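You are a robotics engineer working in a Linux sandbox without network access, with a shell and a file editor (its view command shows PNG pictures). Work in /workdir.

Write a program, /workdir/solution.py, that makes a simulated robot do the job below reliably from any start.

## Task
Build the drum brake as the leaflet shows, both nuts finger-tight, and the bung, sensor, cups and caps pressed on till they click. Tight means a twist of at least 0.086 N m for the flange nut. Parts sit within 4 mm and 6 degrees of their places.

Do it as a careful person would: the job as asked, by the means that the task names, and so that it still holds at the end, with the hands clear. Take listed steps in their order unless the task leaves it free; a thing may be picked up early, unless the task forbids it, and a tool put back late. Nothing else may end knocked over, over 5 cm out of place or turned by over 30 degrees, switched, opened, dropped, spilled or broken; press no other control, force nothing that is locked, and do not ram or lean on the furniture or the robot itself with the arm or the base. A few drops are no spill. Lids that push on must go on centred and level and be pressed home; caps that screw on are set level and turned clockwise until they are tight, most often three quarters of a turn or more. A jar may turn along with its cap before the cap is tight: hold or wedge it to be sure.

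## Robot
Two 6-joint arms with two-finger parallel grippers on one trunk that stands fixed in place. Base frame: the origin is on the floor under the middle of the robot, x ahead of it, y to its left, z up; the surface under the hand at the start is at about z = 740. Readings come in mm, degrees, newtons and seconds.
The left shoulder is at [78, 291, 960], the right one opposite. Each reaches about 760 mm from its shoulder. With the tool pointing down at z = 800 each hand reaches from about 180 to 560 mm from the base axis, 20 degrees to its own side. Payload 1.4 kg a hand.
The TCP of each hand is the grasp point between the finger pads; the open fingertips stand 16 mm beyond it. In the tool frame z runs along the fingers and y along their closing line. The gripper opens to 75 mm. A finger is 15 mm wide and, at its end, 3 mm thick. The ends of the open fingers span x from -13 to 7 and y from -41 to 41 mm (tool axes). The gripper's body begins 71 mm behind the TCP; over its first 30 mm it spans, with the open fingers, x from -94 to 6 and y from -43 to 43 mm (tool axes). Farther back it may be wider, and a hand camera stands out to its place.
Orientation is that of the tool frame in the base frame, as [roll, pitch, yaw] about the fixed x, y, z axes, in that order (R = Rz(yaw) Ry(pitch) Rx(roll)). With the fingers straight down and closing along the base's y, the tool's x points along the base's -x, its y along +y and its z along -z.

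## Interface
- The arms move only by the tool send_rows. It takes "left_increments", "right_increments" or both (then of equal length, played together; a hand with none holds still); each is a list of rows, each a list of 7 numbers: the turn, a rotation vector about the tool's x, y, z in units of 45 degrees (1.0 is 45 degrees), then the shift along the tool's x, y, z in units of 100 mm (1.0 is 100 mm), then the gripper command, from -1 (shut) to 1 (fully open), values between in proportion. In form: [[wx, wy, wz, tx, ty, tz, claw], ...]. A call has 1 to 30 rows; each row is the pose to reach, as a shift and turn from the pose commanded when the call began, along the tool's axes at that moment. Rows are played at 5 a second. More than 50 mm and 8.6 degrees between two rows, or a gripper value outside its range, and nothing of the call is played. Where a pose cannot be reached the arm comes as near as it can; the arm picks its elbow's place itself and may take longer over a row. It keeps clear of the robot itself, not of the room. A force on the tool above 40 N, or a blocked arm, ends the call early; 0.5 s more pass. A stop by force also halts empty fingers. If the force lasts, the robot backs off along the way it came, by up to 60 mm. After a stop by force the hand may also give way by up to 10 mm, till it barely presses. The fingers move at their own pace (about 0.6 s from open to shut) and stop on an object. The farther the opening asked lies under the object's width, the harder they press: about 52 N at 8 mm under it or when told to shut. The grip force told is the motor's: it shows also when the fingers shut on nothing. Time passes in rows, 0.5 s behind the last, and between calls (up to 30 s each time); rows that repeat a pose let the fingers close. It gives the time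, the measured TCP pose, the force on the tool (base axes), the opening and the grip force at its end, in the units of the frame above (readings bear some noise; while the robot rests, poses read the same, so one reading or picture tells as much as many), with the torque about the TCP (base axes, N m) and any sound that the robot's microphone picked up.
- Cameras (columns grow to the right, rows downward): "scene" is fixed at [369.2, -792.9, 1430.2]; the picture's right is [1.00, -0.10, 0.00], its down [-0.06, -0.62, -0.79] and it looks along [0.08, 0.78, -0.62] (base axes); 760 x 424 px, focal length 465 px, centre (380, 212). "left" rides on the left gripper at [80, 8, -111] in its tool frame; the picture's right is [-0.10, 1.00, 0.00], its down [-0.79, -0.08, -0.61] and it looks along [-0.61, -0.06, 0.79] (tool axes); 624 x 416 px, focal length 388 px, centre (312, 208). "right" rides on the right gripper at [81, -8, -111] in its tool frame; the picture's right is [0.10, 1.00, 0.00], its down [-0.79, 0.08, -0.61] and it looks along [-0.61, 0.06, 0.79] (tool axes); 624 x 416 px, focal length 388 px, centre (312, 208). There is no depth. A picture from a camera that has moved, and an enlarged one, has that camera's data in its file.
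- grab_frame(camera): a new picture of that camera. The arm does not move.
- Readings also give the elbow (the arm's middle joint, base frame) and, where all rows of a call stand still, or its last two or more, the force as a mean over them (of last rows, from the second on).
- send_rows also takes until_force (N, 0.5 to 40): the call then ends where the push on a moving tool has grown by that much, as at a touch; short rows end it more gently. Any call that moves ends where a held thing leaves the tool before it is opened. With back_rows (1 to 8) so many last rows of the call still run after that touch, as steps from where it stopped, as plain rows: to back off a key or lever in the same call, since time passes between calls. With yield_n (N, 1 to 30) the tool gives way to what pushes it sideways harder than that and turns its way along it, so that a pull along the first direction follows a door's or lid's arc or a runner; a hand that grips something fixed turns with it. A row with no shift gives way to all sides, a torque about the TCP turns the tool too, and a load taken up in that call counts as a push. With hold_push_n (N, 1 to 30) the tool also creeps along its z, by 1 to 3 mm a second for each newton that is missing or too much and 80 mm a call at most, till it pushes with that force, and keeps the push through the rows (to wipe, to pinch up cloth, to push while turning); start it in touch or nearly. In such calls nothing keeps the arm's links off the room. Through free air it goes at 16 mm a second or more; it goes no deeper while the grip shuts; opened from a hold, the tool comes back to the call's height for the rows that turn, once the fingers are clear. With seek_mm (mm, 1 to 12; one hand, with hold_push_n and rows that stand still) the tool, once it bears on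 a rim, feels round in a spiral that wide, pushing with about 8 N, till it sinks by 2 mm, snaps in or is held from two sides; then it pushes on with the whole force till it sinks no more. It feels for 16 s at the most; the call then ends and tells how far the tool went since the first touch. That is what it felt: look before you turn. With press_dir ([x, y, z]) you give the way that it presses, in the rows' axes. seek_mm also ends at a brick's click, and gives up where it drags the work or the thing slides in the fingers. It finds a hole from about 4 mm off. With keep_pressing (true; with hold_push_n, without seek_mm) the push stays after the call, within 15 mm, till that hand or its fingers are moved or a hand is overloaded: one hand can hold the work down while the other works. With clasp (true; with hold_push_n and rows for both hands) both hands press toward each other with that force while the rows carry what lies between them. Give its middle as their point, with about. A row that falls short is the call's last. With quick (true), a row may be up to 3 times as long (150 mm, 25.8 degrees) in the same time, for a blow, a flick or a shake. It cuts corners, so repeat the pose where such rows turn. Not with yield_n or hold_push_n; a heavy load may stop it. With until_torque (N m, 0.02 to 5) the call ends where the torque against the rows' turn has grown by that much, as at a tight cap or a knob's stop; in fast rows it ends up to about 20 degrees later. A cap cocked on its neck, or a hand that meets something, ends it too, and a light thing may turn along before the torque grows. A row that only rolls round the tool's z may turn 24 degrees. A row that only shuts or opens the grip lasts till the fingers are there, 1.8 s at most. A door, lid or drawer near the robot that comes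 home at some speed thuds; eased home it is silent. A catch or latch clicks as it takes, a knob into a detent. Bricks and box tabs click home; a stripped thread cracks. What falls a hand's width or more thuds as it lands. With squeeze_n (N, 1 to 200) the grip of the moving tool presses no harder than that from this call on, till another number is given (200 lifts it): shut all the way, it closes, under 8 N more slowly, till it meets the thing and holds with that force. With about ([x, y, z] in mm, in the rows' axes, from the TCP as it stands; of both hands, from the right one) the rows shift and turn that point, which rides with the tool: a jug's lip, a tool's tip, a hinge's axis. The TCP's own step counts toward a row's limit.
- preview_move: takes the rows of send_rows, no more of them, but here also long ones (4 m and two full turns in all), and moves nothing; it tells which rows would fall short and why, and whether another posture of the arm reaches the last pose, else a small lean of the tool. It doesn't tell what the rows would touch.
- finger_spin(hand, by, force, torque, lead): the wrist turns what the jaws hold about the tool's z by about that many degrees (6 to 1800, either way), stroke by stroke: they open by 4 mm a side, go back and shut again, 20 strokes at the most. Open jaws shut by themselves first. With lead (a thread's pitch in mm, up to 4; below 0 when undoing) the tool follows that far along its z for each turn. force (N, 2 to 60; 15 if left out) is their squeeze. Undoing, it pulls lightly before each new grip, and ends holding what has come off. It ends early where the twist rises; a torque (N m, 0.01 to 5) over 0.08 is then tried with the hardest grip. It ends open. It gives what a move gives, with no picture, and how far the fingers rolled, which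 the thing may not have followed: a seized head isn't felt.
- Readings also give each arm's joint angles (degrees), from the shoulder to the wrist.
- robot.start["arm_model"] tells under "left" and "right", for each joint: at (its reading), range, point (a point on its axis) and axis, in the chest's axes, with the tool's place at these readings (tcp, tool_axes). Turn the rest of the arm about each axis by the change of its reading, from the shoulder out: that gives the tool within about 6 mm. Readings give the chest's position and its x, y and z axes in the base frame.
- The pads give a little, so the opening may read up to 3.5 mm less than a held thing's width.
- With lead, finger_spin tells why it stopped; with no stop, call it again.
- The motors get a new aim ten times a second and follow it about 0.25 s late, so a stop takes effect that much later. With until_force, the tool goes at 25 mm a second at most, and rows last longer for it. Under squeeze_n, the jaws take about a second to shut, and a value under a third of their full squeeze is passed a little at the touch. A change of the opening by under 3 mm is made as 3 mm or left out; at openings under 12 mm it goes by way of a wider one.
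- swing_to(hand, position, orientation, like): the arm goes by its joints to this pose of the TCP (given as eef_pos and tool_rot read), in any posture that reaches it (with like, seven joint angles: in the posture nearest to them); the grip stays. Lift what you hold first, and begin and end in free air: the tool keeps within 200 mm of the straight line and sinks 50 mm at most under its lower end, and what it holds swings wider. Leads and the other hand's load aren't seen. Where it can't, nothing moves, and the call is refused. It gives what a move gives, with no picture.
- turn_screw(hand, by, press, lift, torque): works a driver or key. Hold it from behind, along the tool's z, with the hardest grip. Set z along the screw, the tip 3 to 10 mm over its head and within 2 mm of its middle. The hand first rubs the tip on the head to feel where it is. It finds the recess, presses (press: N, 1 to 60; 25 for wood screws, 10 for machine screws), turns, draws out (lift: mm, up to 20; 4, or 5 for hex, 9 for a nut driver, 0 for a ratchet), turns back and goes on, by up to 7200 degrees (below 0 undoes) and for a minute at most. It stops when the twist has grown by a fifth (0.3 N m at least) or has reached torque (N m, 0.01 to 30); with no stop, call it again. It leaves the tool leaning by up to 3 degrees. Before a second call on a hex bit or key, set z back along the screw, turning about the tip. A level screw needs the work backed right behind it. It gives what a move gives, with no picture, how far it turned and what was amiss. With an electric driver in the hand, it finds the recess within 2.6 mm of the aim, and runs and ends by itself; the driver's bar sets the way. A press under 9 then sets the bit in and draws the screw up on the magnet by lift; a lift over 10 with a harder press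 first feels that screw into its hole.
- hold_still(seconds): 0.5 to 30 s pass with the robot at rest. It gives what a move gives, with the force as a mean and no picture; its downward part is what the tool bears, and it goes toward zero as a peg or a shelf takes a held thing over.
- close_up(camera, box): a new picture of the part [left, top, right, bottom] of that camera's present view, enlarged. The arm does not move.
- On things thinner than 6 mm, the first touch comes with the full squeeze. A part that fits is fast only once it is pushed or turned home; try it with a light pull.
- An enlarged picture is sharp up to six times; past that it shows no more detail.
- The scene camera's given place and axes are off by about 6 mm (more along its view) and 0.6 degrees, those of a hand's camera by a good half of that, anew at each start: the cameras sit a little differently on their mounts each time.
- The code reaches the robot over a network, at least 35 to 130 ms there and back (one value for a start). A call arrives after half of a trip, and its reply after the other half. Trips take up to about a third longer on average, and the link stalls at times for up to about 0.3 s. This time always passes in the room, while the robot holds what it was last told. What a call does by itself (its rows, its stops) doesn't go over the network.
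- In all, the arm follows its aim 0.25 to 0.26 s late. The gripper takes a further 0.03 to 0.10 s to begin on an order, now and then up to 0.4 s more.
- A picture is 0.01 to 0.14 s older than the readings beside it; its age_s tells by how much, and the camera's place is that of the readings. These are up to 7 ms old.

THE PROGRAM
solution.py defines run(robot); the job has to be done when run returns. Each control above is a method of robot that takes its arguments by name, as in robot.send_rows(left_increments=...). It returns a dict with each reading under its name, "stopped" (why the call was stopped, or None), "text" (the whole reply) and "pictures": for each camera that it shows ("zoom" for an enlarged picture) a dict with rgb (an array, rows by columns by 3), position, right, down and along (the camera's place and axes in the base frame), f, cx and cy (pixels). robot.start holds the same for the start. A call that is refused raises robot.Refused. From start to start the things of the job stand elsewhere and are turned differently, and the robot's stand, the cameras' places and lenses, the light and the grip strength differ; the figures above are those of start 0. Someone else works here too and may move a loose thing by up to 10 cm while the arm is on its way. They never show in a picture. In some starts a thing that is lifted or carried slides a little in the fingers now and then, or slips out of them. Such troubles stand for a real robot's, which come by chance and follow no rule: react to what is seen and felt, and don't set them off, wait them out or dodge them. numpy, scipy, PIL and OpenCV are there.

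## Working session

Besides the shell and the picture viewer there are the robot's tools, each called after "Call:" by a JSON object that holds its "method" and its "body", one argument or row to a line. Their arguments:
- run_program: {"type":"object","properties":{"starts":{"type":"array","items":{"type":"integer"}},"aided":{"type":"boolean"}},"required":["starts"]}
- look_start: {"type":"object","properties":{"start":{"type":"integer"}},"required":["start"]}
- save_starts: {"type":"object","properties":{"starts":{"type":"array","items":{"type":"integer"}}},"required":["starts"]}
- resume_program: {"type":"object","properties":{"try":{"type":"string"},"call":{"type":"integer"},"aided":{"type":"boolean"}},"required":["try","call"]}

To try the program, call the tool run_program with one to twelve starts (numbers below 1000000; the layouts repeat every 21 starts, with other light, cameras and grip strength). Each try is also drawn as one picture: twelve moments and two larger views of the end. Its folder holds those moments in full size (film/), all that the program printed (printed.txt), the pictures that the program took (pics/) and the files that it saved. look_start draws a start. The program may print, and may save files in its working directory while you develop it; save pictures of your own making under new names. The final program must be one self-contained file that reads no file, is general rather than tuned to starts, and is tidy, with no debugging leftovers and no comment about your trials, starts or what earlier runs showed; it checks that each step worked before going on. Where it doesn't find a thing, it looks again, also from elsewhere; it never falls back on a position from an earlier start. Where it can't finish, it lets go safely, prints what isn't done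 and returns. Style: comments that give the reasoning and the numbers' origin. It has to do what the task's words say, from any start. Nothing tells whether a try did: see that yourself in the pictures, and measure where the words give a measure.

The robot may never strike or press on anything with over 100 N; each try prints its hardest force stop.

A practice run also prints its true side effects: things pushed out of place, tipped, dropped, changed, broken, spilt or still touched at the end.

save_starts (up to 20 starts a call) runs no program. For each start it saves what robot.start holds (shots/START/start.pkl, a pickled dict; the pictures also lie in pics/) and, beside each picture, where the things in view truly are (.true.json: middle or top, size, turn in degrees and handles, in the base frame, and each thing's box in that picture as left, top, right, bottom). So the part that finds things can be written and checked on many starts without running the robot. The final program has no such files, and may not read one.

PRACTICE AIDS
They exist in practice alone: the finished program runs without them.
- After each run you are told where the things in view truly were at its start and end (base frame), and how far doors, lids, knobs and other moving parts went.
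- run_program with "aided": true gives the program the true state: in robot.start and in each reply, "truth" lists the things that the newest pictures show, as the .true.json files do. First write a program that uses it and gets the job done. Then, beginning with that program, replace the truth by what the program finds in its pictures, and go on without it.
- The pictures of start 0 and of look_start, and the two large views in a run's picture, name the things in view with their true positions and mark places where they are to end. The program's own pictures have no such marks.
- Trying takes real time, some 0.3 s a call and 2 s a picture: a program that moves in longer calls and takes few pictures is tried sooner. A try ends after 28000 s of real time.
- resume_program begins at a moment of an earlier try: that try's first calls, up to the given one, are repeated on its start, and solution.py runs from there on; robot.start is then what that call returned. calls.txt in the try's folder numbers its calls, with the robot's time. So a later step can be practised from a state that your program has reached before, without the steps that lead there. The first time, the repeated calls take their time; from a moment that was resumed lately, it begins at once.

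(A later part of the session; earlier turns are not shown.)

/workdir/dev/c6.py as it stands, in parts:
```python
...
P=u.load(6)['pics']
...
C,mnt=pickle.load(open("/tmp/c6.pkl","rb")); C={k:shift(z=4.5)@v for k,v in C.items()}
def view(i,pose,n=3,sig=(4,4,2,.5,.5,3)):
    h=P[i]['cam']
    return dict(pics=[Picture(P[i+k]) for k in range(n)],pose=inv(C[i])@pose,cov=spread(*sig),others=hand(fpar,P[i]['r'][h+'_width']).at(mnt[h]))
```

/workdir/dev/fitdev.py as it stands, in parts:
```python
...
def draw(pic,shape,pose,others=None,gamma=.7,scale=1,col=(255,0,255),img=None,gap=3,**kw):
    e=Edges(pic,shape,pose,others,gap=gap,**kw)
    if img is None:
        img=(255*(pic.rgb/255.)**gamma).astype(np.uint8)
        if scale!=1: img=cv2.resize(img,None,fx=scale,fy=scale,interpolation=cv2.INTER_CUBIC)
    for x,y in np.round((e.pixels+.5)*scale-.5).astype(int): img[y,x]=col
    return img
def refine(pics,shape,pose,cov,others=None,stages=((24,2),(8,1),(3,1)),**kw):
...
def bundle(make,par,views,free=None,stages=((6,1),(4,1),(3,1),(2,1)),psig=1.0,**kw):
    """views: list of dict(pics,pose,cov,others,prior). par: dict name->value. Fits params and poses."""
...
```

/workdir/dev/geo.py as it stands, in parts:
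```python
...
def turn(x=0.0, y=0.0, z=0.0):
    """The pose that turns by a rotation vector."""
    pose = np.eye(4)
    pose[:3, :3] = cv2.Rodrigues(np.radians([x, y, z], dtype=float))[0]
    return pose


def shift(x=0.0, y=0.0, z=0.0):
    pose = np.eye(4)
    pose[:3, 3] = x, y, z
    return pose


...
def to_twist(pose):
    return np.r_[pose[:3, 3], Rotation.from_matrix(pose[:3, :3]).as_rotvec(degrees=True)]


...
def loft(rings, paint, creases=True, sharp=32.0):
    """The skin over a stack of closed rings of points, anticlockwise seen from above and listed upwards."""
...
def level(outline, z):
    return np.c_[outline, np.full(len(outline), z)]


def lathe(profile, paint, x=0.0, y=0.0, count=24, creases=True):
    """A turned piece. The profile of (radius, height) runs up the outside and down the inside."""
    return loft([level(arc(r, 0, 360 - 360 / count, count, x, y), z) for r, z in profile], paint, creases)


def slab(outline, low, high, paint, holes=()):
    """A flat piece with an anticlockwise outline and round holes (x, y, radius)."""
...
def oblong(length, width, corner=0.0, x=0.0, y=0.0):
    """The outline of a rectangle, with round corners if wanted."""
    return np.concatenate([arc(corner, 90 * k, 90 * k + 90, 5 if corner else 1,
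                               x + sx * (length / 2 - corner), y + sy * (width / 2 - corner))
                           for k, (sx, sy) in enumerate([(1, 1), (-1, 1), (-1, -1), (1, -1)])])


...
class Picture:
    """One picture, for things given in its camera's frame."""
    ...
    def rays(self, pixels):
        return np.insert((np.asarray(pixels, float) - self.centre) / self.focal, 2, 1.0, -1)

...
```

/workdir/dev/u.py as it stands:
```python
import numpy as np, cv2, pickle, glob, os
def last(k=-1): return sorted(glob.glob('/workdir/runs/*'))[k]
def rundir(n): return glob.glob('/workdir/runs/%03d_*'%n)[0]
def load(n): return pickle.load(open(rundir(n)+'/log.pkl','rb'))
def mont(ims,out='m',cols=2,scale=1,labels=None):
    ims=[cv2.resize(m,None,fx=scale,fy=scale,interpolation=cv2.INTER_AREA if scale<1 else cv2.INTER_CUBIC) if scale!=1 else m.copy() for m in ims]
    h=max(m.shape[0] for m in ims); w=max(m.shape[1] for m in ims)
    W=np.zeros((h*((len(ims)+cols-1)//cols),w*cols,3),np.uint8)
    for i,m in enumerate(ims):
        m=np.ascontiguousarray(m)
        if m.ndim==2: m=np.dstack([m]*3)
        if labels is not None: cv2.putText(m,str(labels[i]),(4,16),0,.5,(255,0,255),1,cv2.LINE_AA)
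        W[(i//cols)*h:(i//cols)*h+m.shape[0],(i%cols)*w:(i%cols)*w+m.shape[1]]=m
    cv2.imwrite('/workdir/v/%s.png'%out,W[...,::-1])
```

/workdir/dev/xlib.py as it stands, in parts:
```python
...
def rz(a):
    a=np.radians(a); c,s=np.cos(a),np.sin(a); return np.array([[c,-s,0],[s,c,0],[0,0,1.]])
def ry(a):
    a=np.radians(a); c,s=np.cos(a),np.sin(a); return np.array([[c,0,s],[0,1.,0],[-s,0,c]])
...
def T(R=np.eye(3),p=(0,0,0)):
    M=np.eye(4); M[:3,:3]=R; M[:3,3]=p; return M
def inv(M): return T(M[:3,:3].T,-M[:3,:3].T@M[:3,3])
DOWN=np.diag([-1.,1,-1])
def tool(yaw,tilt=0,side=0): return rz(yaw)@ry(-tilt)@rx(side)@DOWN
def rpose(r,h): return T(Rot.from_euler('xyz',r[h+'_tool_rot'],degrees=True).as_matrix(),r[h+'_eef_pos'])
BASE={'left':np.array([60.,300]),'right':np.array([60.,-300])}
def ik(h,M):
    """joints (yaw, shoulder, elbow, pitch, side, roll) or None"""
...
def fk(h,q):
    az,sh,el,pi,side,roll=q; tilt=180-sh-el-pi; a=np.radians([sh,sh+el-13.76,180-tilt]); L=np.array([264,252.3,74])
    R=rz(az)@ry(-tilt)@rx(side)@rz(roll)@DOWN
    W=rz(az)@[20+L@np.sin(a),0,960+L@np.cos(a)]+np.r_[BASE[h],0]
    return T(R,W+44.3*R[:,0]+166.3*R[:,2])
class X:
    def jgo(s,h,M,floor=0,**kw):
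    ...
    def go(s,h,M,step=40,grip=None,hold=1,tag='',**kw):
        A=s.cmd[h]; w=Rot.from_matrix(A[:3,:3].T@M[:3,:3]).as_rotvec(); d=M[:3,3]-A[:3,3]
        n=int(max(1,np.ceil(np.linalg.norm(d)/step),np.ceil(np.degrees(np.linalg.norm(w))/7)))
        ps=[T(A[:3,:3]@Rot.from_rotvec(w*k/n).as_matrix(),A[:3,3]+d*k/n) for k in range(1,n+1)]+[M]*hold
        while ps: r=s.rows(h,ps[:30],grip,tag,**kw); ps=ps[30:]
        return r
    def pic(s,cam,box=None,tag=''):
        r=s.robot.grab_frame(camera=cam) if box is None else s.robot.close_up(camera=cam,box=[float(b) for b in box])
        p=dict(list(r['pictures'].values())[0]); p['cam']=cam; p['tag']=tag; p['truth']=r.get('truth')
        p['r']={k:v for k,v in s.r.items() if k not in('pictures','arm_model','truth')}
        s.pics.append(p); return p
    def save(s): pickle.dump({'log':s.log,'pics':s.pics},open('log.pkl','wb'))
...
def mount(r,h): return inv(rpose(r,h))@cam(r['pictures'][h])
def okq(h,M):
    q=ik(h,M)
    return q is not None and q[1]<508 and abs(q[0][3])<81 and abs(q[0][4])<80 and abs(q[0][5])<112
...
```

View /workdir/v/a.png

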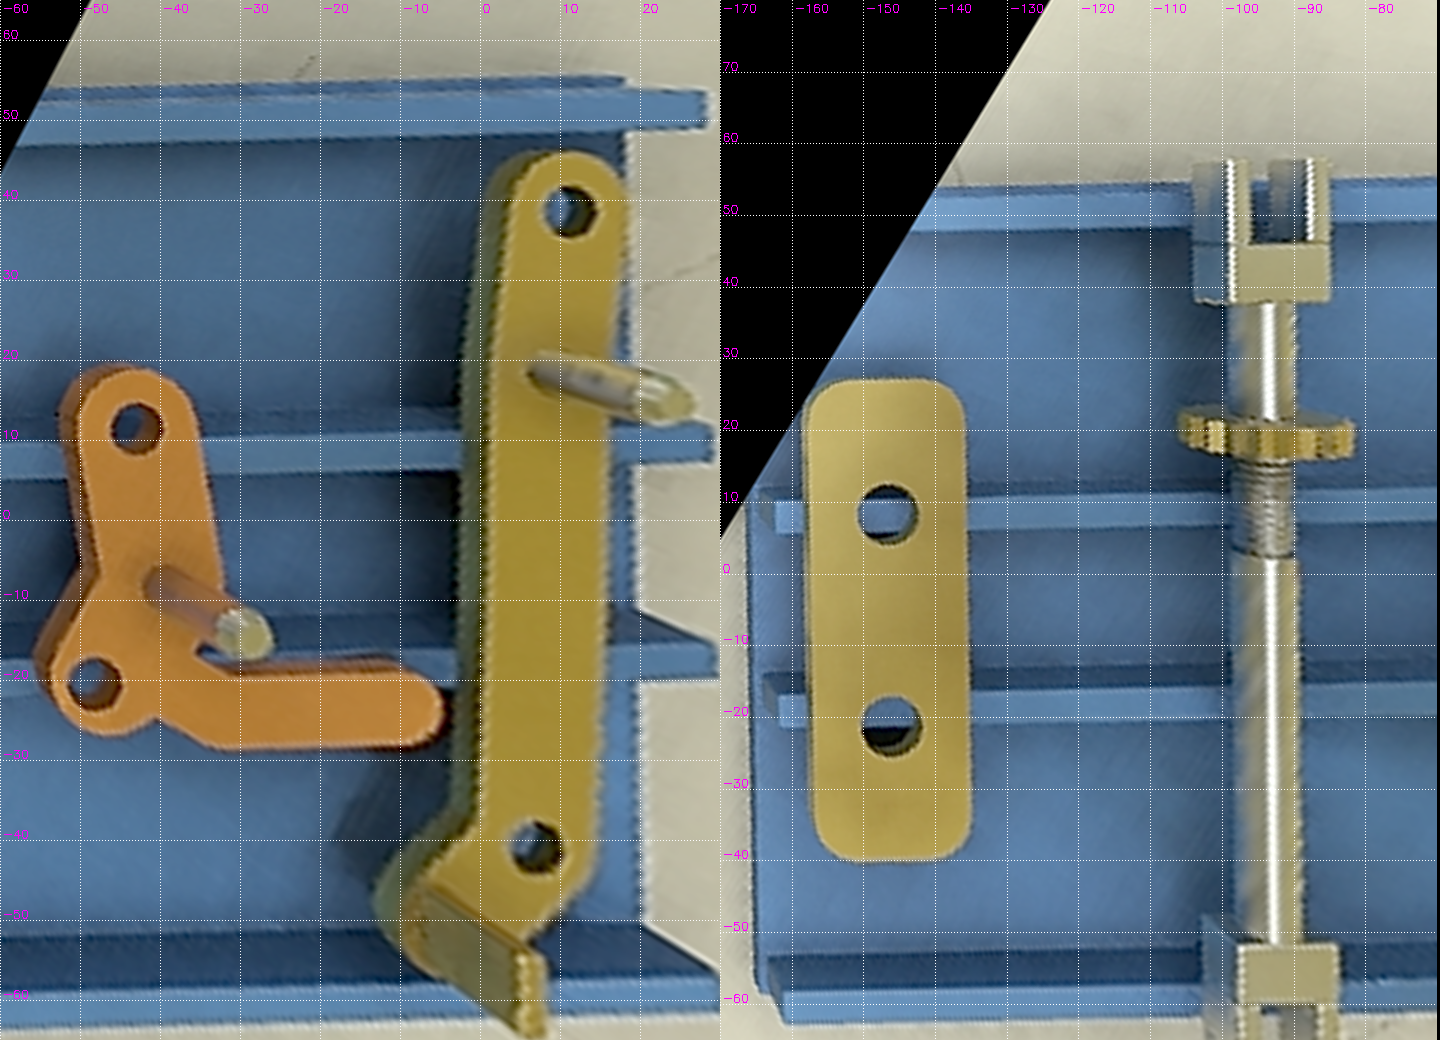

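```bash
cd /workdir/dev; cat > m_tray.py <<'E'
from c6 import *
import sys
def conv(a,b,A,B):
    a,b,A,B=map(lambda v:complex(*v),(a,b,A,B)); r=(B-A)/(b-a); r/=abs(r)
    return lambda x,y:(lambda z:(z.real,z.imag))(A+(complex(x,y)-a)*r),np.degrees(np.angle(r))
fp,ap=conv((-43,11.3),(-48.3,-20.5),(48,60),(16,66)); fl,al=conv((11.3,38.5),(7,-41),(48,-60),(-32,-54))
def V(p,*ks): return [(p['x'+k],p['y'+k]) for k in ks]
def pawl(p):
    o=np.r_[arc(p['ra'],-78,102,7,48,60),V(p,'1'),arc(p['rb'],60,215,6,16,66),V(p,'2','3'),arc(p['rc'],180,360,7,*V(p,'c')[0]),V(p,'4','5','6','7')]
    return slab(o,0,p['t'],'orange',[(48,60,p['hr']),(16,66,p['hr2'])])+pin(p['px'],p['py'],p['pr'],p['t'],p['ph'],p['pb'])
def lever(p):
    o=np.r_[arc(p['ra'],-94,86,7,48,-60),V(p,'1','2'),arc(p['rc'],50,230,7,*V(p,'c')[0]),V(p,'3','4','5')]
    return slab(o,0,p['t'],'brass',[(48,-60,p['hr']),(-32,-54,p['hr2'])])+pin(p['px'],p['py'],p['pr'],p['t'],p['ph'],p['pb'])+slab(oblong(p['tl'],p['tw'],0,p['tx'],p['ty']),p['t'],p['th'],'brass')
def cover(p): return slab(oblong(p['w'],p['l'],p['c']),0,p['t'],'brass',[(0,15,p['hr']),(0,-15,p['hr'])])
def along_y(s): return s.at(turn(x=-90))
def strut(p):
    s=along_y(lathe([(p['r'],-p['b']),(p['r'],p['b'])],'metal',creases=False)+lathe([(p['r'],p['wy']-p['wt']/2),(p['wr'],p['wy']-p['wt']/2),(p['wr'],p['wy']+p['wt']/2),(p['r'],p['wy']+p['wt']/2)],'brass',creases=np.array([0,1,1,0],bool)))
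    w,g,b,c,e=p['w'],p['g'],p['b'],p['c'],p['e']
    f=slab([(w,b),(w,e),(g,e),(g,c),(-g,c),(-g,e),(-w,e),(-w,b)],-p['h'],p['h'],'metal')
    return s+f+f.at(turn(z=180))
def fill(par,f,pts):
    for k,xy in pts.items(): par['x'+k],par['y'+k]=f(*xy)
    return par
pp=fill(dict(ra=7.4,rb=6.4,rc=5,t=3,hr=3.5,hr2=3.5,px=28,py=56,pr=3,ph=15,pb=1.2),fp,{'1':(-47.5,-6),'2':(-41,-24.5),'3':(-34,-28.3),'c':(-10,-23.5),'4':(-31,-19),'5':(-35.5,-16),'6':(-33,-13),'7':(-32.3,-8.5)})
pl=fill(dict(ra=7.5,rc=6.5,t=3,hr=3.5,hr2=3.5,px=27,py=-58,pr=3,ph=15,pb=1.2,tl=9,tw=2,tx=-42,ty=-42,th=13),fl,{'1':(1.3,17),'2':(-.3,-38.5),'c':(-4,-49.5),'3':(11.5,-47),'4':(14,-42),'5':(16.7,17)})
TR=shift(662,439,753)@turn(z=35)
J={'pawl':(pawl,pp,TR@inv(shift(*fp(0,0))@turn(z=ap)),(40,43,46,49,52,55),'t hr hr2 pr pb'),'lever':(lever,pl,TR@inv(shift(*fl(0,0))@turn(z=al)),(40,43,46),'t hr hr2 pr pb tw'),
 'cover':(cover,dict(w=22,l=68,c=6,t=3,hr=4.5),TR@shift(-146.5,-6.3)@turn(z=1),(49,52,55),'t'),
 'strut':(strut,dict(r=4,b=45,c=52.5,e=64,w=6.5,g=3.5,h=4,wy=26,wt=4,wr=9.5),TR@shift(-96,-4.5,4)@turn(z=.5),(49,52,55),'w g h wt r')}
def fit(name,make,par,pose,idx,fixed,n=3,st=((8,1),(6,1),(4,1),(4,1),(3,1),(3,1)),sig=(3,3,1.5,.3,.3,2),gap=3,first=((16,2),(10,1.5),(5,1),(3,1))):
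    views=[]
    for i in idx:
        v=view(i,pose,n,sig); v['prior']=v['pose']
        v['pose'],q,H=refine(v['pics'][:1],make(par),v['pose'],v['cov'],v['others'],stages=first,gap=2); views.append(v)
    print(name); par=bundle(make,par,views,[k for k in par if k not in fixed.split()],stages=st,psig=1.5,gap=gap)
    par=bundle(make,par,views,stages=((3,1),(3,1),(2,1),(2,1)),psig=.7,gap=gap)
    pickle.dump((views,par),open('/tmp/m_%s.pkl'%name,'wb'))
    return views,par
if __name__=='__main__':
    ims=[]
    for name,k in(('pawl',2),('lever',1),('cover',2),('strut',1)):
        views,par=fit(name,*J[name]); v=views[0]
        ims.append(draw(v['pics'][k],J[name][0](par),v['pose'],v['others'],gap=4))
    u.mont(ims,'a')
E
python m_tray.py
```

```text
pawl
ra=7.42(0.02) rb=5.75(0.03) rc=4.27(0.02) px=27.84(0.03) py=56.84(0.03) ph=14.84(0.05) x1=29.87(0.07) y1=64.94(0.03) x2=11.38(0.09) y2=57.69(0.19) x3=7.75(0.05) y3=51.33(0.14) xc=12.24(0.07) yc=27.35(0.08) x4=16.39(0.05) y4=48.58(0.14) x5=19.40(0.08) y5=53.80(0.09) x6=24.54(0.37) y6=50.53(0.19) x7=28.20(0.34) y7=49.67(0.06)
q [0.72 0.7  0.7  0.75 0.71 0.74]
ra=7.42(0.02) rb=5.91(0.03) rc=4.32(0.02) t=2.71(0.02) hr=3.46(0.02) hr2=3.55(0.02) px=27.95(0.03) py=57.00(0.03) pr=3.11(0.01) ph=15.00(0.05) pb=1.14(0.02) x1=29.94(0.06) y1=64.59(0.03) x2=11.64(0.07) y2=57.97(0.14) x3=7.70(0.05) y3=51.24(0.12) xc=12.17(0.07) yc=27.19(0.09) x4=16.37(0.05) y4=48.48(0.14) x5=19.37(0.08) y5=53.72(0.09) x6=24.64(0.32) y6=50.40(0.16) x7=28.30(0.30) y7=49.61(0.06)
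q [0.73 0.73 0.72 0.76 0.72 0.76]
lever
ra=7.31(0.06) rc=7.24(0.07) px=27.91(0.07) py=-57.34(0.07) ph=14.85(0.08) tl=9.87(0.07) tx=-41.21(0.07) ty=-40.69(0.06) th=13.51(0.08) x1=29.89(0.74) y1=-49.99(0.07) x2=-28.58(0.07) y2=-47.01(0.05) xc=-40.88(0.08) yc=-43.92(0.09) x3=-36.59(0.39) y3=-59.54(0.37) x4=-32.57(0.50) y4=-61.45(0.06) x5=28.82(1.04) y5=-64.70(0.09)
q [0.67 0.64 0.64]
ra=7.34(0.06) rc=7.23(0.06) t=2.66(0.03) hr=3.44(0.06) hr2=3.49(0.03) px=27.91(0.07) py=-57.45(0.08) pr=3.07(0.03) ph=14.43(0.08) pb=1.18(0.04) tl=9.80(0.07) tw=2.38(0.06) tx=-41.28(0.07) ty=-40.90(0.07) th=13.03(0.08) x1=30.00(0.54) y1=-49.98(0.06) x2=-28.56(0.08) y2=-47.06(0.05) xc=-41.01(0.08) yc=-43.96(0.09) x3=-36.52(0.30) y3=-59.84(0.28) x4=-32.43(0.44) y4=-61.59(0.06) x5=29.26(0.63) y5=-64.81(0.07)
q [0.69 0.65 0.65]
cover
w=21.59(0.04) l=67.81(0.09) c=6.03(0.07) hr=4.50(0.01)
q [0.62 0.6  0.72]
w=21.61(0.04) l=67.84(0.09) c=5.90(0.07) t=1.65(0.06) hr=4.52(0.01)
q [0.65 0.6  0.73]
strut
b=43.78(0.11) c=51.87(0.13) e=63.29(0.15) wy=25.61(0.09) wr=9.37(0.06)
q [0.72 0.77 0.72]
r=3.83(0.02) b=43.63(0.18) c=51.71(0.22) e=63.11(0.26) w=6.89(0.04) g=3.84(0.04) h=3.71(0.04) wy=25.55(0.12) wt=3.98(0.06) wr=9.32(0.07)
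q [0.77 0.81 0.75]
```

View /workdir/v/a.png

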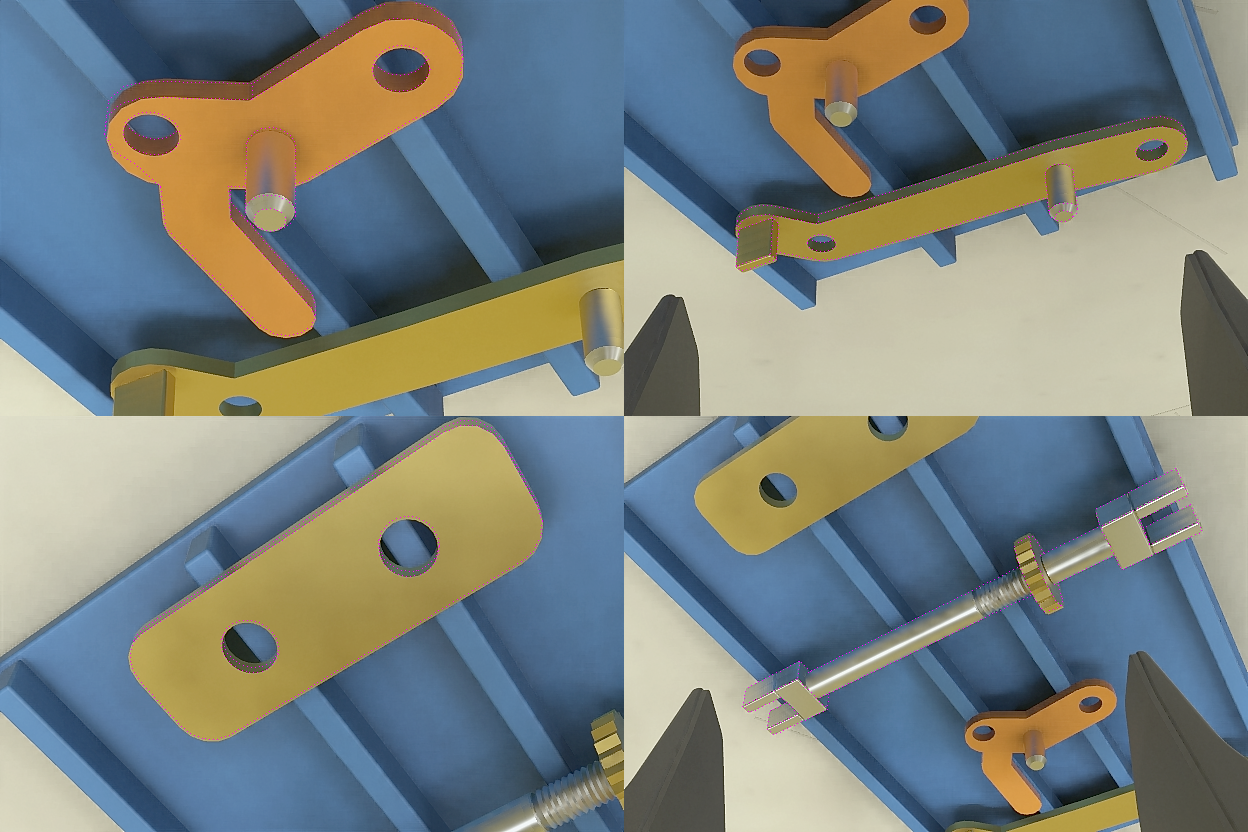

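```bash
cd /workdir/dev; cat > t.py <<'E'
from c6 import *
g=lambda i:(255*(P[i]['rgb']/255)**.7).astype(np.uint8)
u.mont([g(i) for i in (59,60,63,66,68,71,74,69,72)],'a',cols=3,scale=.85)
u.mont([g(i) for i in (77,80,83,62,65,78,116,117,125)],'b',cols=3,scale=.85)
E
python t.py
```

```text
(no output)
```

View /workdir/v/a.png

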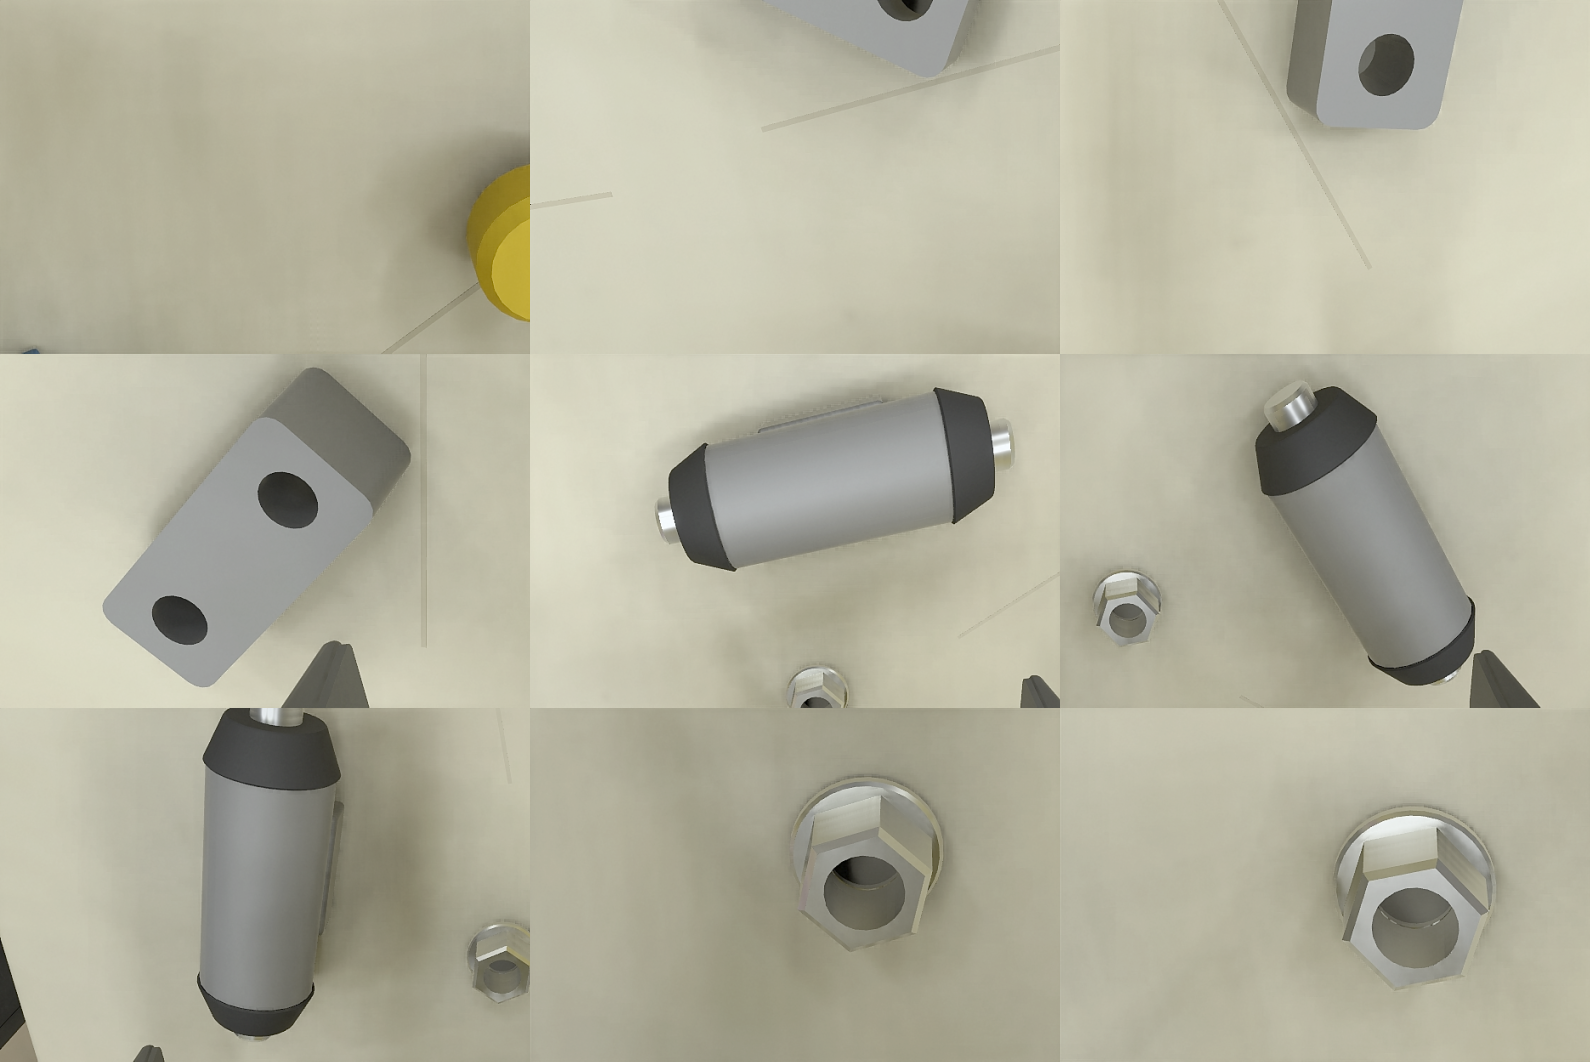

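View /workdir/v/b.png

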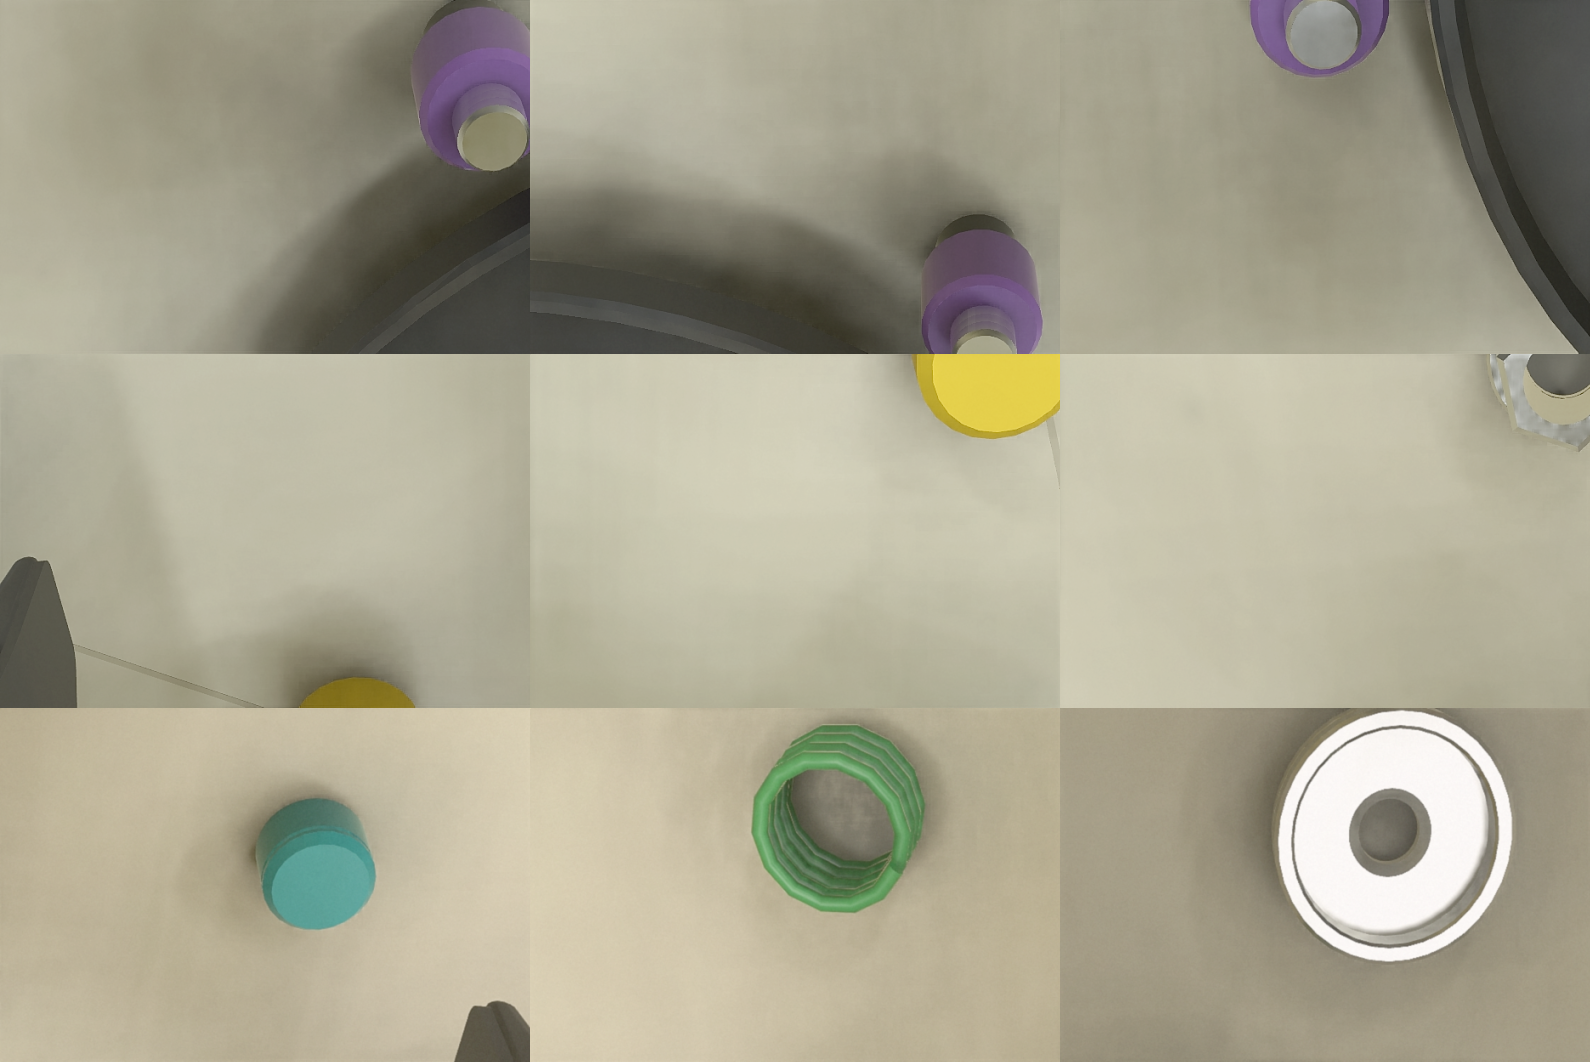

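```bash
cd /workdir/dev; cat > t.py <<'E'
from c6 import *
def blob(i,lo,hi,z,near):
    pc=Picture(P[i]); hsv=cv2.cvtColor(pc.rgb,cv2.COLOR_RGB2HSV); m=((hsv[...,0]>=lo)&(hsv[...,0]<=hi)&(hsv[...,1]>110)).astype(np.uint8)
    n,l,st,c=cv2.connectedComponentsWithStats(m)
    for k in range(1,n):
        if st[k,4]>150:
            d=C[i][:3,:3]@pc.rays(c[k]); X=C[i][:3,3]+d*(z-C[i][2,3])/d[2]
            if np.hypot(*(X[:2]-near))<50: print(i,st[k,4],X)
for i in(58,61,64): blob(i,20,30,752,(456,424))
for i in(76,79,82): blob(i,125,150,760,(404,39))
print(C[76][:3,3],P[76]['position'])
E
python t.py; cat > e5.py <<'E'
def run(robot):
    x=X(robot)
    OFF={'left':np.array([0.04,0.29,0.16,-1.96,-0.69,1.92]),'right':np.array([-0.2,0.25,0.16,-1.39,-0.96,3.51])}
    def azim(h,X): d=np.array(X[:2])-BASE[h]; return np.degrees(np.arctan2(d[1],d[0]))
    def truecam(h): return T(p=(0,0,4.5))@fk(h,ik(h,rpose(x.r,h))[0]+OFF[h])@mount(robot.start,h)
    def zm(h,X,mm,tag):
        c=(inv(truecam(h))@np.r_[X,1])[:3]; u=c[:2]/c[2]*388.5+[312,208]
        hh=np.clip(mm/c[2]*388.5/2,35,208); w=hh*1.5; u=np.clip(u,[w,hh],[624-w,416-hh])
        x.pic(h,[u[0]-w,u[1]-hh,u[0]+w,u[1]+hh],tag)
    def shots(h,name,Xc,mm,views):
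        A=x.cmd[h].copy(); A[2,3]=max(A[2,3],880); x.go(h,A); first=True
        for dy,tilt,v,z in views:
            R=rz(azim(h,Xc))@ry(-tilt)@rz(dy)@DOWN
            m=mount(x.robot.start,h); d=R@m[:3,:3]@[0,(v-208)/388.5,1]; o=R@m[:3,3]
            t=(Xc[2]-z-o[2])/d[2]; M=T(R,np.asarray(Xc)-d*t-o)
            if not okq(h,M) or M[0,3]>560: print('skip',name,dy,tilt); continue
            if first: A=M.copy(); A[2,3]=880; x.jgo(h,A); first=False
            x.jgo(h,M); x.pic(h,tag=name); zm(h,Xc,mm,name+'z')
    try:
        x.jgo('right',T(tool(0),(300,-330,950))); h='left'
        shots(h,'bung',BUNG,50,[(0,0,140,800),(60,0,100,800),(90,-10,60,785),(-90,0,60,800),(105,-20,60,790)])
        shots(h,'cyl',[378,202,755],75,[(0,0,50,810),(95,0,50,805),(-90,0,50,820)])
        shots(h,'sensor',SENS,60,[(0,0,140,840),(-80,0,60,815),(-105,0,50,805),(90,0,50,815),(60,0,50,830)])
        x.go(h,T(x.cmd[h][:3,:3],x.cmd[h][:3,3]+[0,0,80])); x.jgo(h,T(tool(0),(300,330,950))); h='right'
        shots(h,'cup',[408,-251,744],40,[(0,0,140,790),(90,0,50,785),(-90,0,50,785),(-100,-15,40,780)])
        shots(h,'blue',[577,-284,746],80,[(95,0,80,790),(-95,10,80,790)])
    finally: x.save()
E
```

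```text
58 935 [460.6  450.71 752.  ]
61 1013 [462.11 451.99 752.  ]
64 2096 [460.96 453.38 752.  ]
76 300 [414.88  62.63 760.  ]
[314.79 100.92 975.37] [316.8 109.3 981.7]
```

```bash
cd /workdir; (cat dev/xlib.py; echo "BUNG=[461,452,750]; SENS=[414,63,756]"; cat dev/e5.py) > solution.py
```

```text
(no output)
```

Call:
{"method": "run_program", "body": {
  "starts": [9]
}}

```text
start 9: the program ran to its end; ended at 65 s after 60 calls; force stops 0; side effects: none; picture: runs/009_start9/film.png
truly, at the start (base frame, mm): wheel cylinder middle [370.0, 208.0, 757.0], turned -100.0 degrees; anchor block middle [386.0, 353.0, 749.0], turned -104.0 degrees; anchor cover plate middle [539.0, 354.0, 754.0], turned -55.0 degrees; leading brake shoe middle [567.0, 195.0, 756.0], turned -80.0 degrees; green hold-down spring middle [440.0, -261.0, 747.0], turned -53.0 degrees; trailing brake shoe middle [557.0, -162.0, 756.0], turned -85.0 degrees; green hold-down spring middle [431.0, -198.0, 747.0], turned -86.0 degrees; handbrake lever middle [662.0, 439.0, 760.0], turned 35.0 degrees; adjuster pawl middle [633.0, 421.0, 760.0], turned 35.0 degrees; adjuster strut middle [582.0, 383.0, 757.0], turned -55.0 degrees; red return spring middle [615.0, -340.0, 746.0], turned -94.0 degrees; blue return spring middle [566.0, -282.0, 746.0], turned -96.0 degrees; spring cup middle [396.0, -247.0, 744.0], turned -115.0 degrees; teal pivot cap middle [430.0, -89.0, 745.0], turned -128.0 degrees; flange nut middle [422.0, 184.0, 746.0], turned -64.0 degrees; spring cup middle [444.0, -331.0, 744.0], turned -93.0 degrees
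truly, at the end (base frame, mm): wheel cylinder middle [370.0, 208.0, 757.0], turned -100.0 degrees; anchor block middle [386.0, 353.0, 749.0], turned -104.0 degrees; anchor cover plate middle [539.0, 354.0, 754.0], turned -55.0 degrees; leading brake shoe middle [567.0, 195.0, 756.0], turned -80.0 degrees; green hold-down spring middle [440.0, -261.0, 747.0], turned -53.0 degrees; trailing brake shoe middle [557.0, -162.0, 756.0], turned -85.0 degrees; green hold-down spring middle [431.0, -198.0, 747.0], turned -86.0 degrees; handbrake lever middle [662.0, 439.0, 760.0], turned 35.0 degrees; adjuster pawl middle [633.0, 421.0, 760.0], turned 35.0 degrees; adjuster strut middle [582.0, 383.0, 757.0], turned -55.0 degrees; red return spring middle [615.0, -340.0, 746.0], turned -94.0 degrees; blue return spring middle [566.0, -282.0, 746.0], turned -96.0 degrees; spring cup middle [396.0, -247.0, 744.0], turned -115.0 degrees; teal pivot cap middle [430.0, -89.0, 745.0], turned -128.0 degrees; flange nut middle [422.0, 184.0, 746.0], turned -64.0 degrees; spring cup middle [444.0, -331.0, 744.0], turned -93.0 degrees
skip bung 105 -20
skip blue 95 0
skip blue -95 10
```

```bash
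cd /workdir/dev; cat > t.py <<'E'
import u, numpy as np
P=u.load(9)['pics']
g=lambda i:(255*(P[i]['rgb']/255)**.7).astype(np.uint8)
ix=[i for i,p in enumerate(P) if p['tag'].endswith('z')]
print([(i,P[i]['tag']) for i in ix])
u.mont([g(i) for i in ix],'a',cols=4,scale=.62,labels=ix)
E
python t.py
```

```text
[(1, 'bungz'), (3, 'bungz'), (5, 'bungz'), (7, 'bungz'), (9, 'cylz'), (11, 'cylz'), (13, 'cylz'), (15, 'sensorz'), (17, 'sensorz'), (19, 'sensorz'), (21, 'sensorz'), (23, 'sensorz'), (25, 'cupz'), (27, 'cupz'), (29, 'cupz'), (31, 'cupz')]
```

View /workdir/v/a.png

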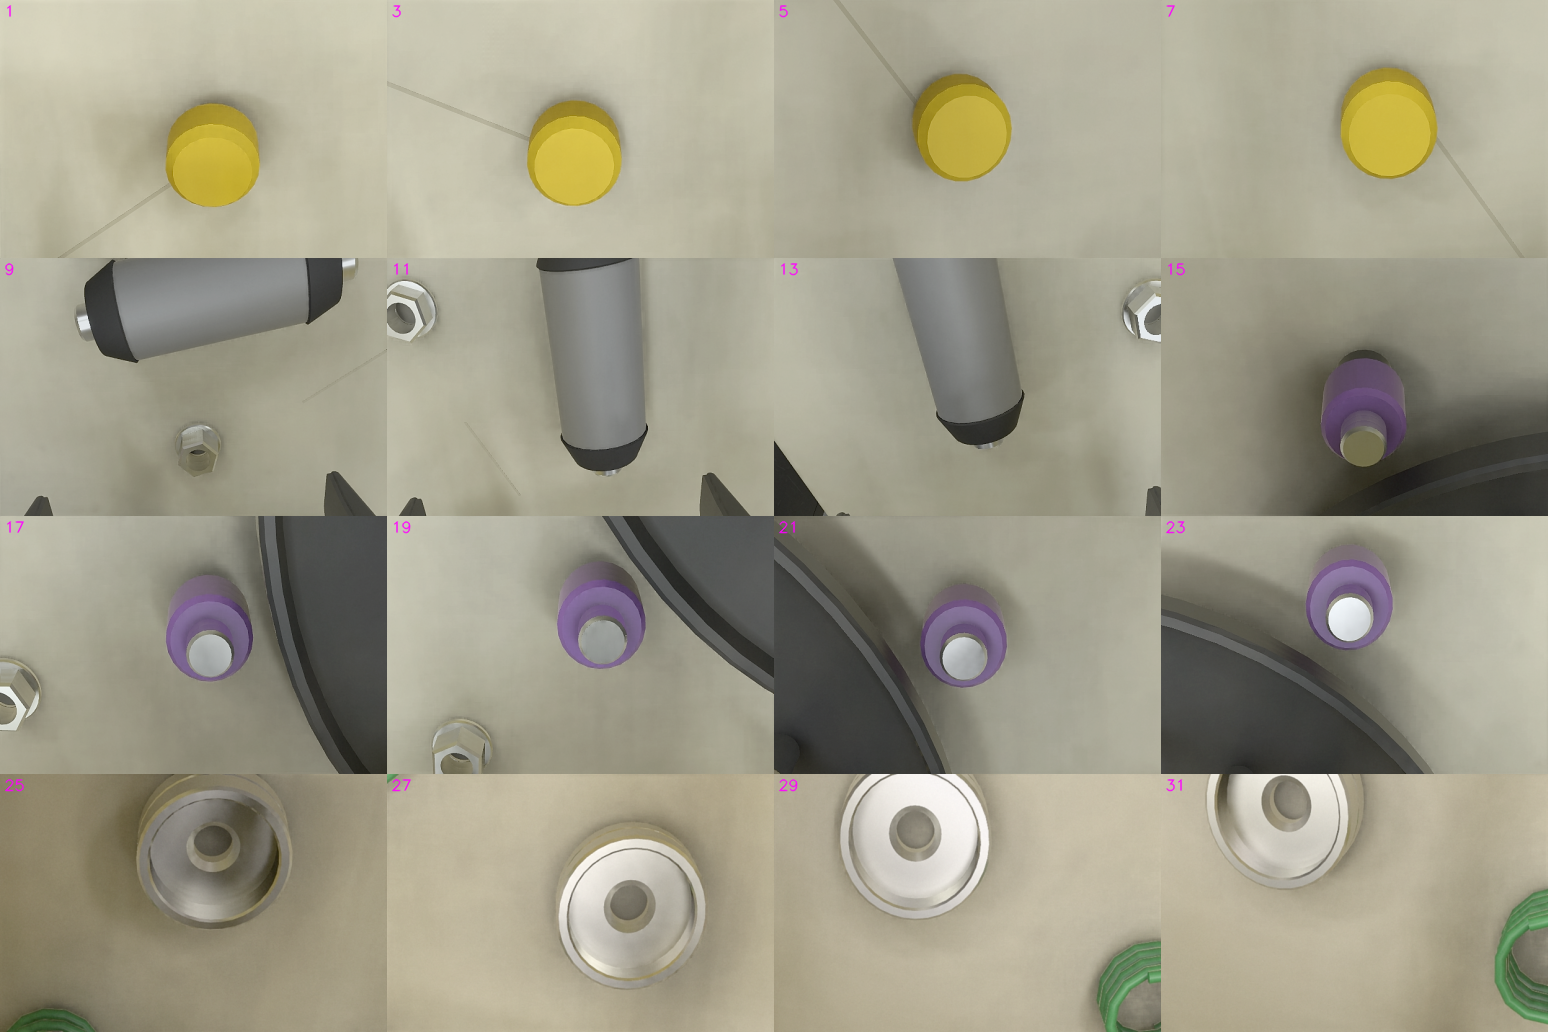

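```bash
cd /workdir/dev; cat > m_small.py <<'E'
from m_tray import *
import c6
P9=u.load(9)['pics']; OFF={'left':np.array([0.04,0.29,0.16,-1.96,-0.69,1.92]),'right':np.array([-0.2,0.25,0.16,-1.39,-0.96,3.51])}
for i,p in enumerate(P9):
    h=p['cam']; C[len(P)]=shift(z=4.5)@fk(h,ik(h,rpose(p['r'],h))[0]+OFF[h])@inv(mnt[h]); P.append(p)
N9=148
B=lambda s:np.array([c=='1' for c in s])
def block(p): return slab(oblong(p['w'],p['l'],p['c']),0,p['h'],'grey',[(0,15,p['hr']),(0,-15,p['hr'])])
def cyl(p):
    r,a,b,c=p['r'],p['a'],p['b'],p['c']
    prof=[(0,-c),(p['r3']-1,-c),(p['r3'],1-c),(p['r3'],-b),(p['r2'],-b),(p['r1'],-a),(r,-a)]; prof+=[(q,-z) for q,z in prof[::-1]]
    return along_y(lathe(prof,'metal metal metal black black black grey black black black metal metal metal',count=32,creases=B('01001100110010'))).at(shift(z=p['z']))+slab(oblong(p['fw'],p['fl'],1),0,p['fh'],'grey')
def nut(p):
    hexa=lambda r,z:level(arc(r/np.cos(np.pi/6),0,300,6),z)
    return lathe([(p['fr'],0),(p['fr'],p['fh']),(p['r'],p['fh2'])],'metal',creases=B('110'))+loft([hexa(p['r'],p['fh']),hexa(p['r'],p['h']-p['c']),hexa(p['r']-p['c'],p['h']),hexa(p['hr']*.8,p['h'])],'metal',B('0110'))+lathe([(p['hr']+.5,p['h']),(p['hr'],p['h']),(p['hr'],0)],'metal',creases=B('011'))
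def bung(p): return lathe([(6,0),(6,p['z0']),(p['r'],p['z0']),(p['r'],p['h']-p['c']),(p['r']-p['d'],p['h']),(0,p['h'])],'yellow',creases=B('001110'))
def sensor(p): return lathe([(p['r0'],0),(p['r0'],p['z0']),(p['r'],p['z0']),(p['r'],p['z1']-p['c']),(p['r']-p['c'],p['z1']),(p['r2'],p['z1']),(p['r2'],p['h']-p['c2']),(p['r2']-p['c2'],p['h']),(0,p['h'])],'black purple purple purple purple metal metal metal',creases=B('101110110'))
def cap(p): return lathe([(p['r'],0),(p['r'],p['h']-p['c']),(p['r']-p['c'],p['h']),(0,p['h'])],'teal',creases=B('1110'))
def green(p): return lathe([(p['r'],p['z0']),(p['r'],p['h']),(p['ri'],p['h']),(p['ri'],p['z0'])],'green')
def cup(p): return lathe([(p['r'],p['z0']),(p['r'],p['h']),(p['ri'],p['h']),(p['ri'],p['z1']),(p['rc'],p['z1']),(p['hr'],p['z2']),(p['hr'],0)],'metal',creases=B('1111111'),count=32)
J={'block':(block,dict(w=20,l=48,c=3,h=18,hr=4.5),shift(394,351,740)@turn(z=-13),(58,61,64),'',3),
'cyl':(cyl,dict(r=13,a=24,b=32,c=38,r1=13.5,r2=9.5,r3=5,z=20.5,fw=26,fl=28,fh=10),shift(379,203,740)@turn(z=-9),(67,70,73),'r1 fw fl fh',3),
'nut':(nut,dict(fr=8.5,fh=1.5,fh2=3,r=6.5,h=12,c=.7,hr=4.2),shift(431,181,740)@turn(z=-64+1.5),(67,70,73),'c fh fh2',3),
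'bung':(bung,dict(z0=6,r=10,h=18,c=2,d=2),shift(461,452,740),[N9+k for k in(0,2,4,6)],'c d',2),
'sensor':(sensor,dict(r0=7,z0=12,r=10,z1=26,c=1.2,r2=5,h=34,c2=.7),shift(414,63,740),[N9+k for k in(14,16,18,20,22)],'c c2 r0',2),
'cap':(cap,dict(r=7,h=10,c=1.3),shift(437,-95,740),(115,118,121),'c',3),
'green':(green,dict(r=8.4,ri=6.4,h=13.2,z0=.8),shift(437,-204,740),(115,118,121),'z0',3),
'cup':(cup,dict(r=11,z0=3,h=9,ri=9.3,z1=5,rc=3.7,z2=4,hr=2.8),shift(402,-253,740),[N9+k for k in(24,26,28,30)],'z0 z1 z2',2)}
if __name__=='__main__':
    ims=[]
    for name in sys.argv[1:] or J:
        mk,par,pose,idx,fx,n=J[name]
        views,par=fit(name,mk,par,pose,idx,fx,n,st=((16,2),(10,1.5),(8,1),(6,1),(4,1),(4,1),(3,1)),sig=(5,5,1,.2,.2,3),first=((30,3),(16,2),(8,1),(4,1)))
        print(np.array([to_twist(inv(v['prior'])@v['pose']) for v in views]).mean(0))
        v=views[2 if name=='block' else 0]; ims.append(draw(v['pics'][{'block':2,'nut':2,'green':2}.get(name,1)],mk(par),v['pose'],v['others'],gap=3))
    u.mont(ims,'a',cols=3,scale=.85)
E
python m_small.py
```

```text
block
w=20.00(0.06) l=48.11(0.08) c=3.06(0.09) h=18.18(0.12) hr=4.29(0.02)
q [0.18 0.71 0.67]
w=20.00(0.06) l=48.10(0.08) c=3.05(0.09) h=18.18(0.12) hr=4.29(0.02)
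q [0.18 0.71 0.67]
[-2.19  0.86 -0.38  0.23  0.56  0.32]
cyl
r=12.91(0.02) a=23.91(0.05) b=32.84(0.06) c=37.98(0.07) r2=9.85(0.04) r3=5.08(0.04) z=19.53(0.25)
q [0.77 0.8  0.77]
r=12.95(0.05) a=23.98(0.08) b=32.95(0.11) c=38.12(0.13) r1=13.61(0.05) r2=9.88(0.05) r3=5.09(0.04) z=19.62(0.33) fw=26.00(0.13) fl=27.71(0.23) fh=9.77(0.37)
q [0.77 0.8  0.77]
[-6.11  2.92 -0.    0.66  0.19  0.62]
nut
fr=8.16(0.03) r=6.36(0.02) h=11.68(0.06) hr=4.33(0.02)
q [0.53 0.54 0.52]
fr=8.17(0.03) fh=1.60(0.05) fh2=3.00(0.70) r=6.30(0.02) h=11.70(0.07) c=0.34(0.02) hr=4.33(0.02)
q [0.55 0.56 0.53]
[-4.85 -2.69 -0.04  0.13  0.52  0.46]
bung
z0=3.33(0.97) r=9.10(0.06) h=13.45(0.92)
q [0.55 0.59 0.56 0.58]
z0=3.06(0.51) r=9.05(0.04) h=13.77(0.48) c=2.50(0.04) d=1.46(0.01)
q [0.81 0.83 0.83 0.82]
[3.97 1.54 0.03 0.38 0.33 5.13]
sensor
z0=10.28(0.17) r=9.71(0.02) z1=25.90(0.19) r2=5.15(0.01) h=34.30(0.21)
q [0.6  0.68 0.66 0.71 0.7 ]
r0=6.98(0.15) z0=10.14(0.33) r=9.59(0.03) z1=25.90(0.30) c=1.02(0.01) r2=5.08(0.02) h=34.24(0.30) c2=0.61(0.02)
q [0.6  0.71 0.68 0.75 0.73]
[ 0.83 -2.68  0.05  0.23 -0.12  3.36]
cap
r=7.11(0.02) h=9.65(0.07)
q [0.63 0.64 0.56]
r=6.99(0.02) h=9.85(0.07) c=1.00(0.01)
q [0.69 0.7  0.74]
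[-4.86  1.42  0.02  0.15  0.28 -0.65]
green
r=8.31(0.02) ri=6.63(0.02) h=12.55(0.07)
q [0.7  0.53 0.66]
r=8.31(0.03) ri=6.63(0.03) h=12.57(0.48) z0=0.78(0.51)
q [0.7  0.54 0.66]
[-0.17  0.57  0.    0.04  0.01 -1.8 ]
cup
r=10.54(0.04) h=10.14(0.04) ri=9.32(0.03) rc=3.82(0.02) hr=2.83(0.01)
q [0.72 0.73 0.77 0.7 ]
r=10.59(0.04) z0=2.74(0.11) h=9.32(0.09) ri=9.40(0.03) z1=4.16(0.09) rc=3.84(0.02) z2=3.37(0.09) hr=2.84(0.01)
q [0.72 0.74 0.77 0.71]
[-3.1   0.97 -0.03  0.18  0.28  0.57]
```

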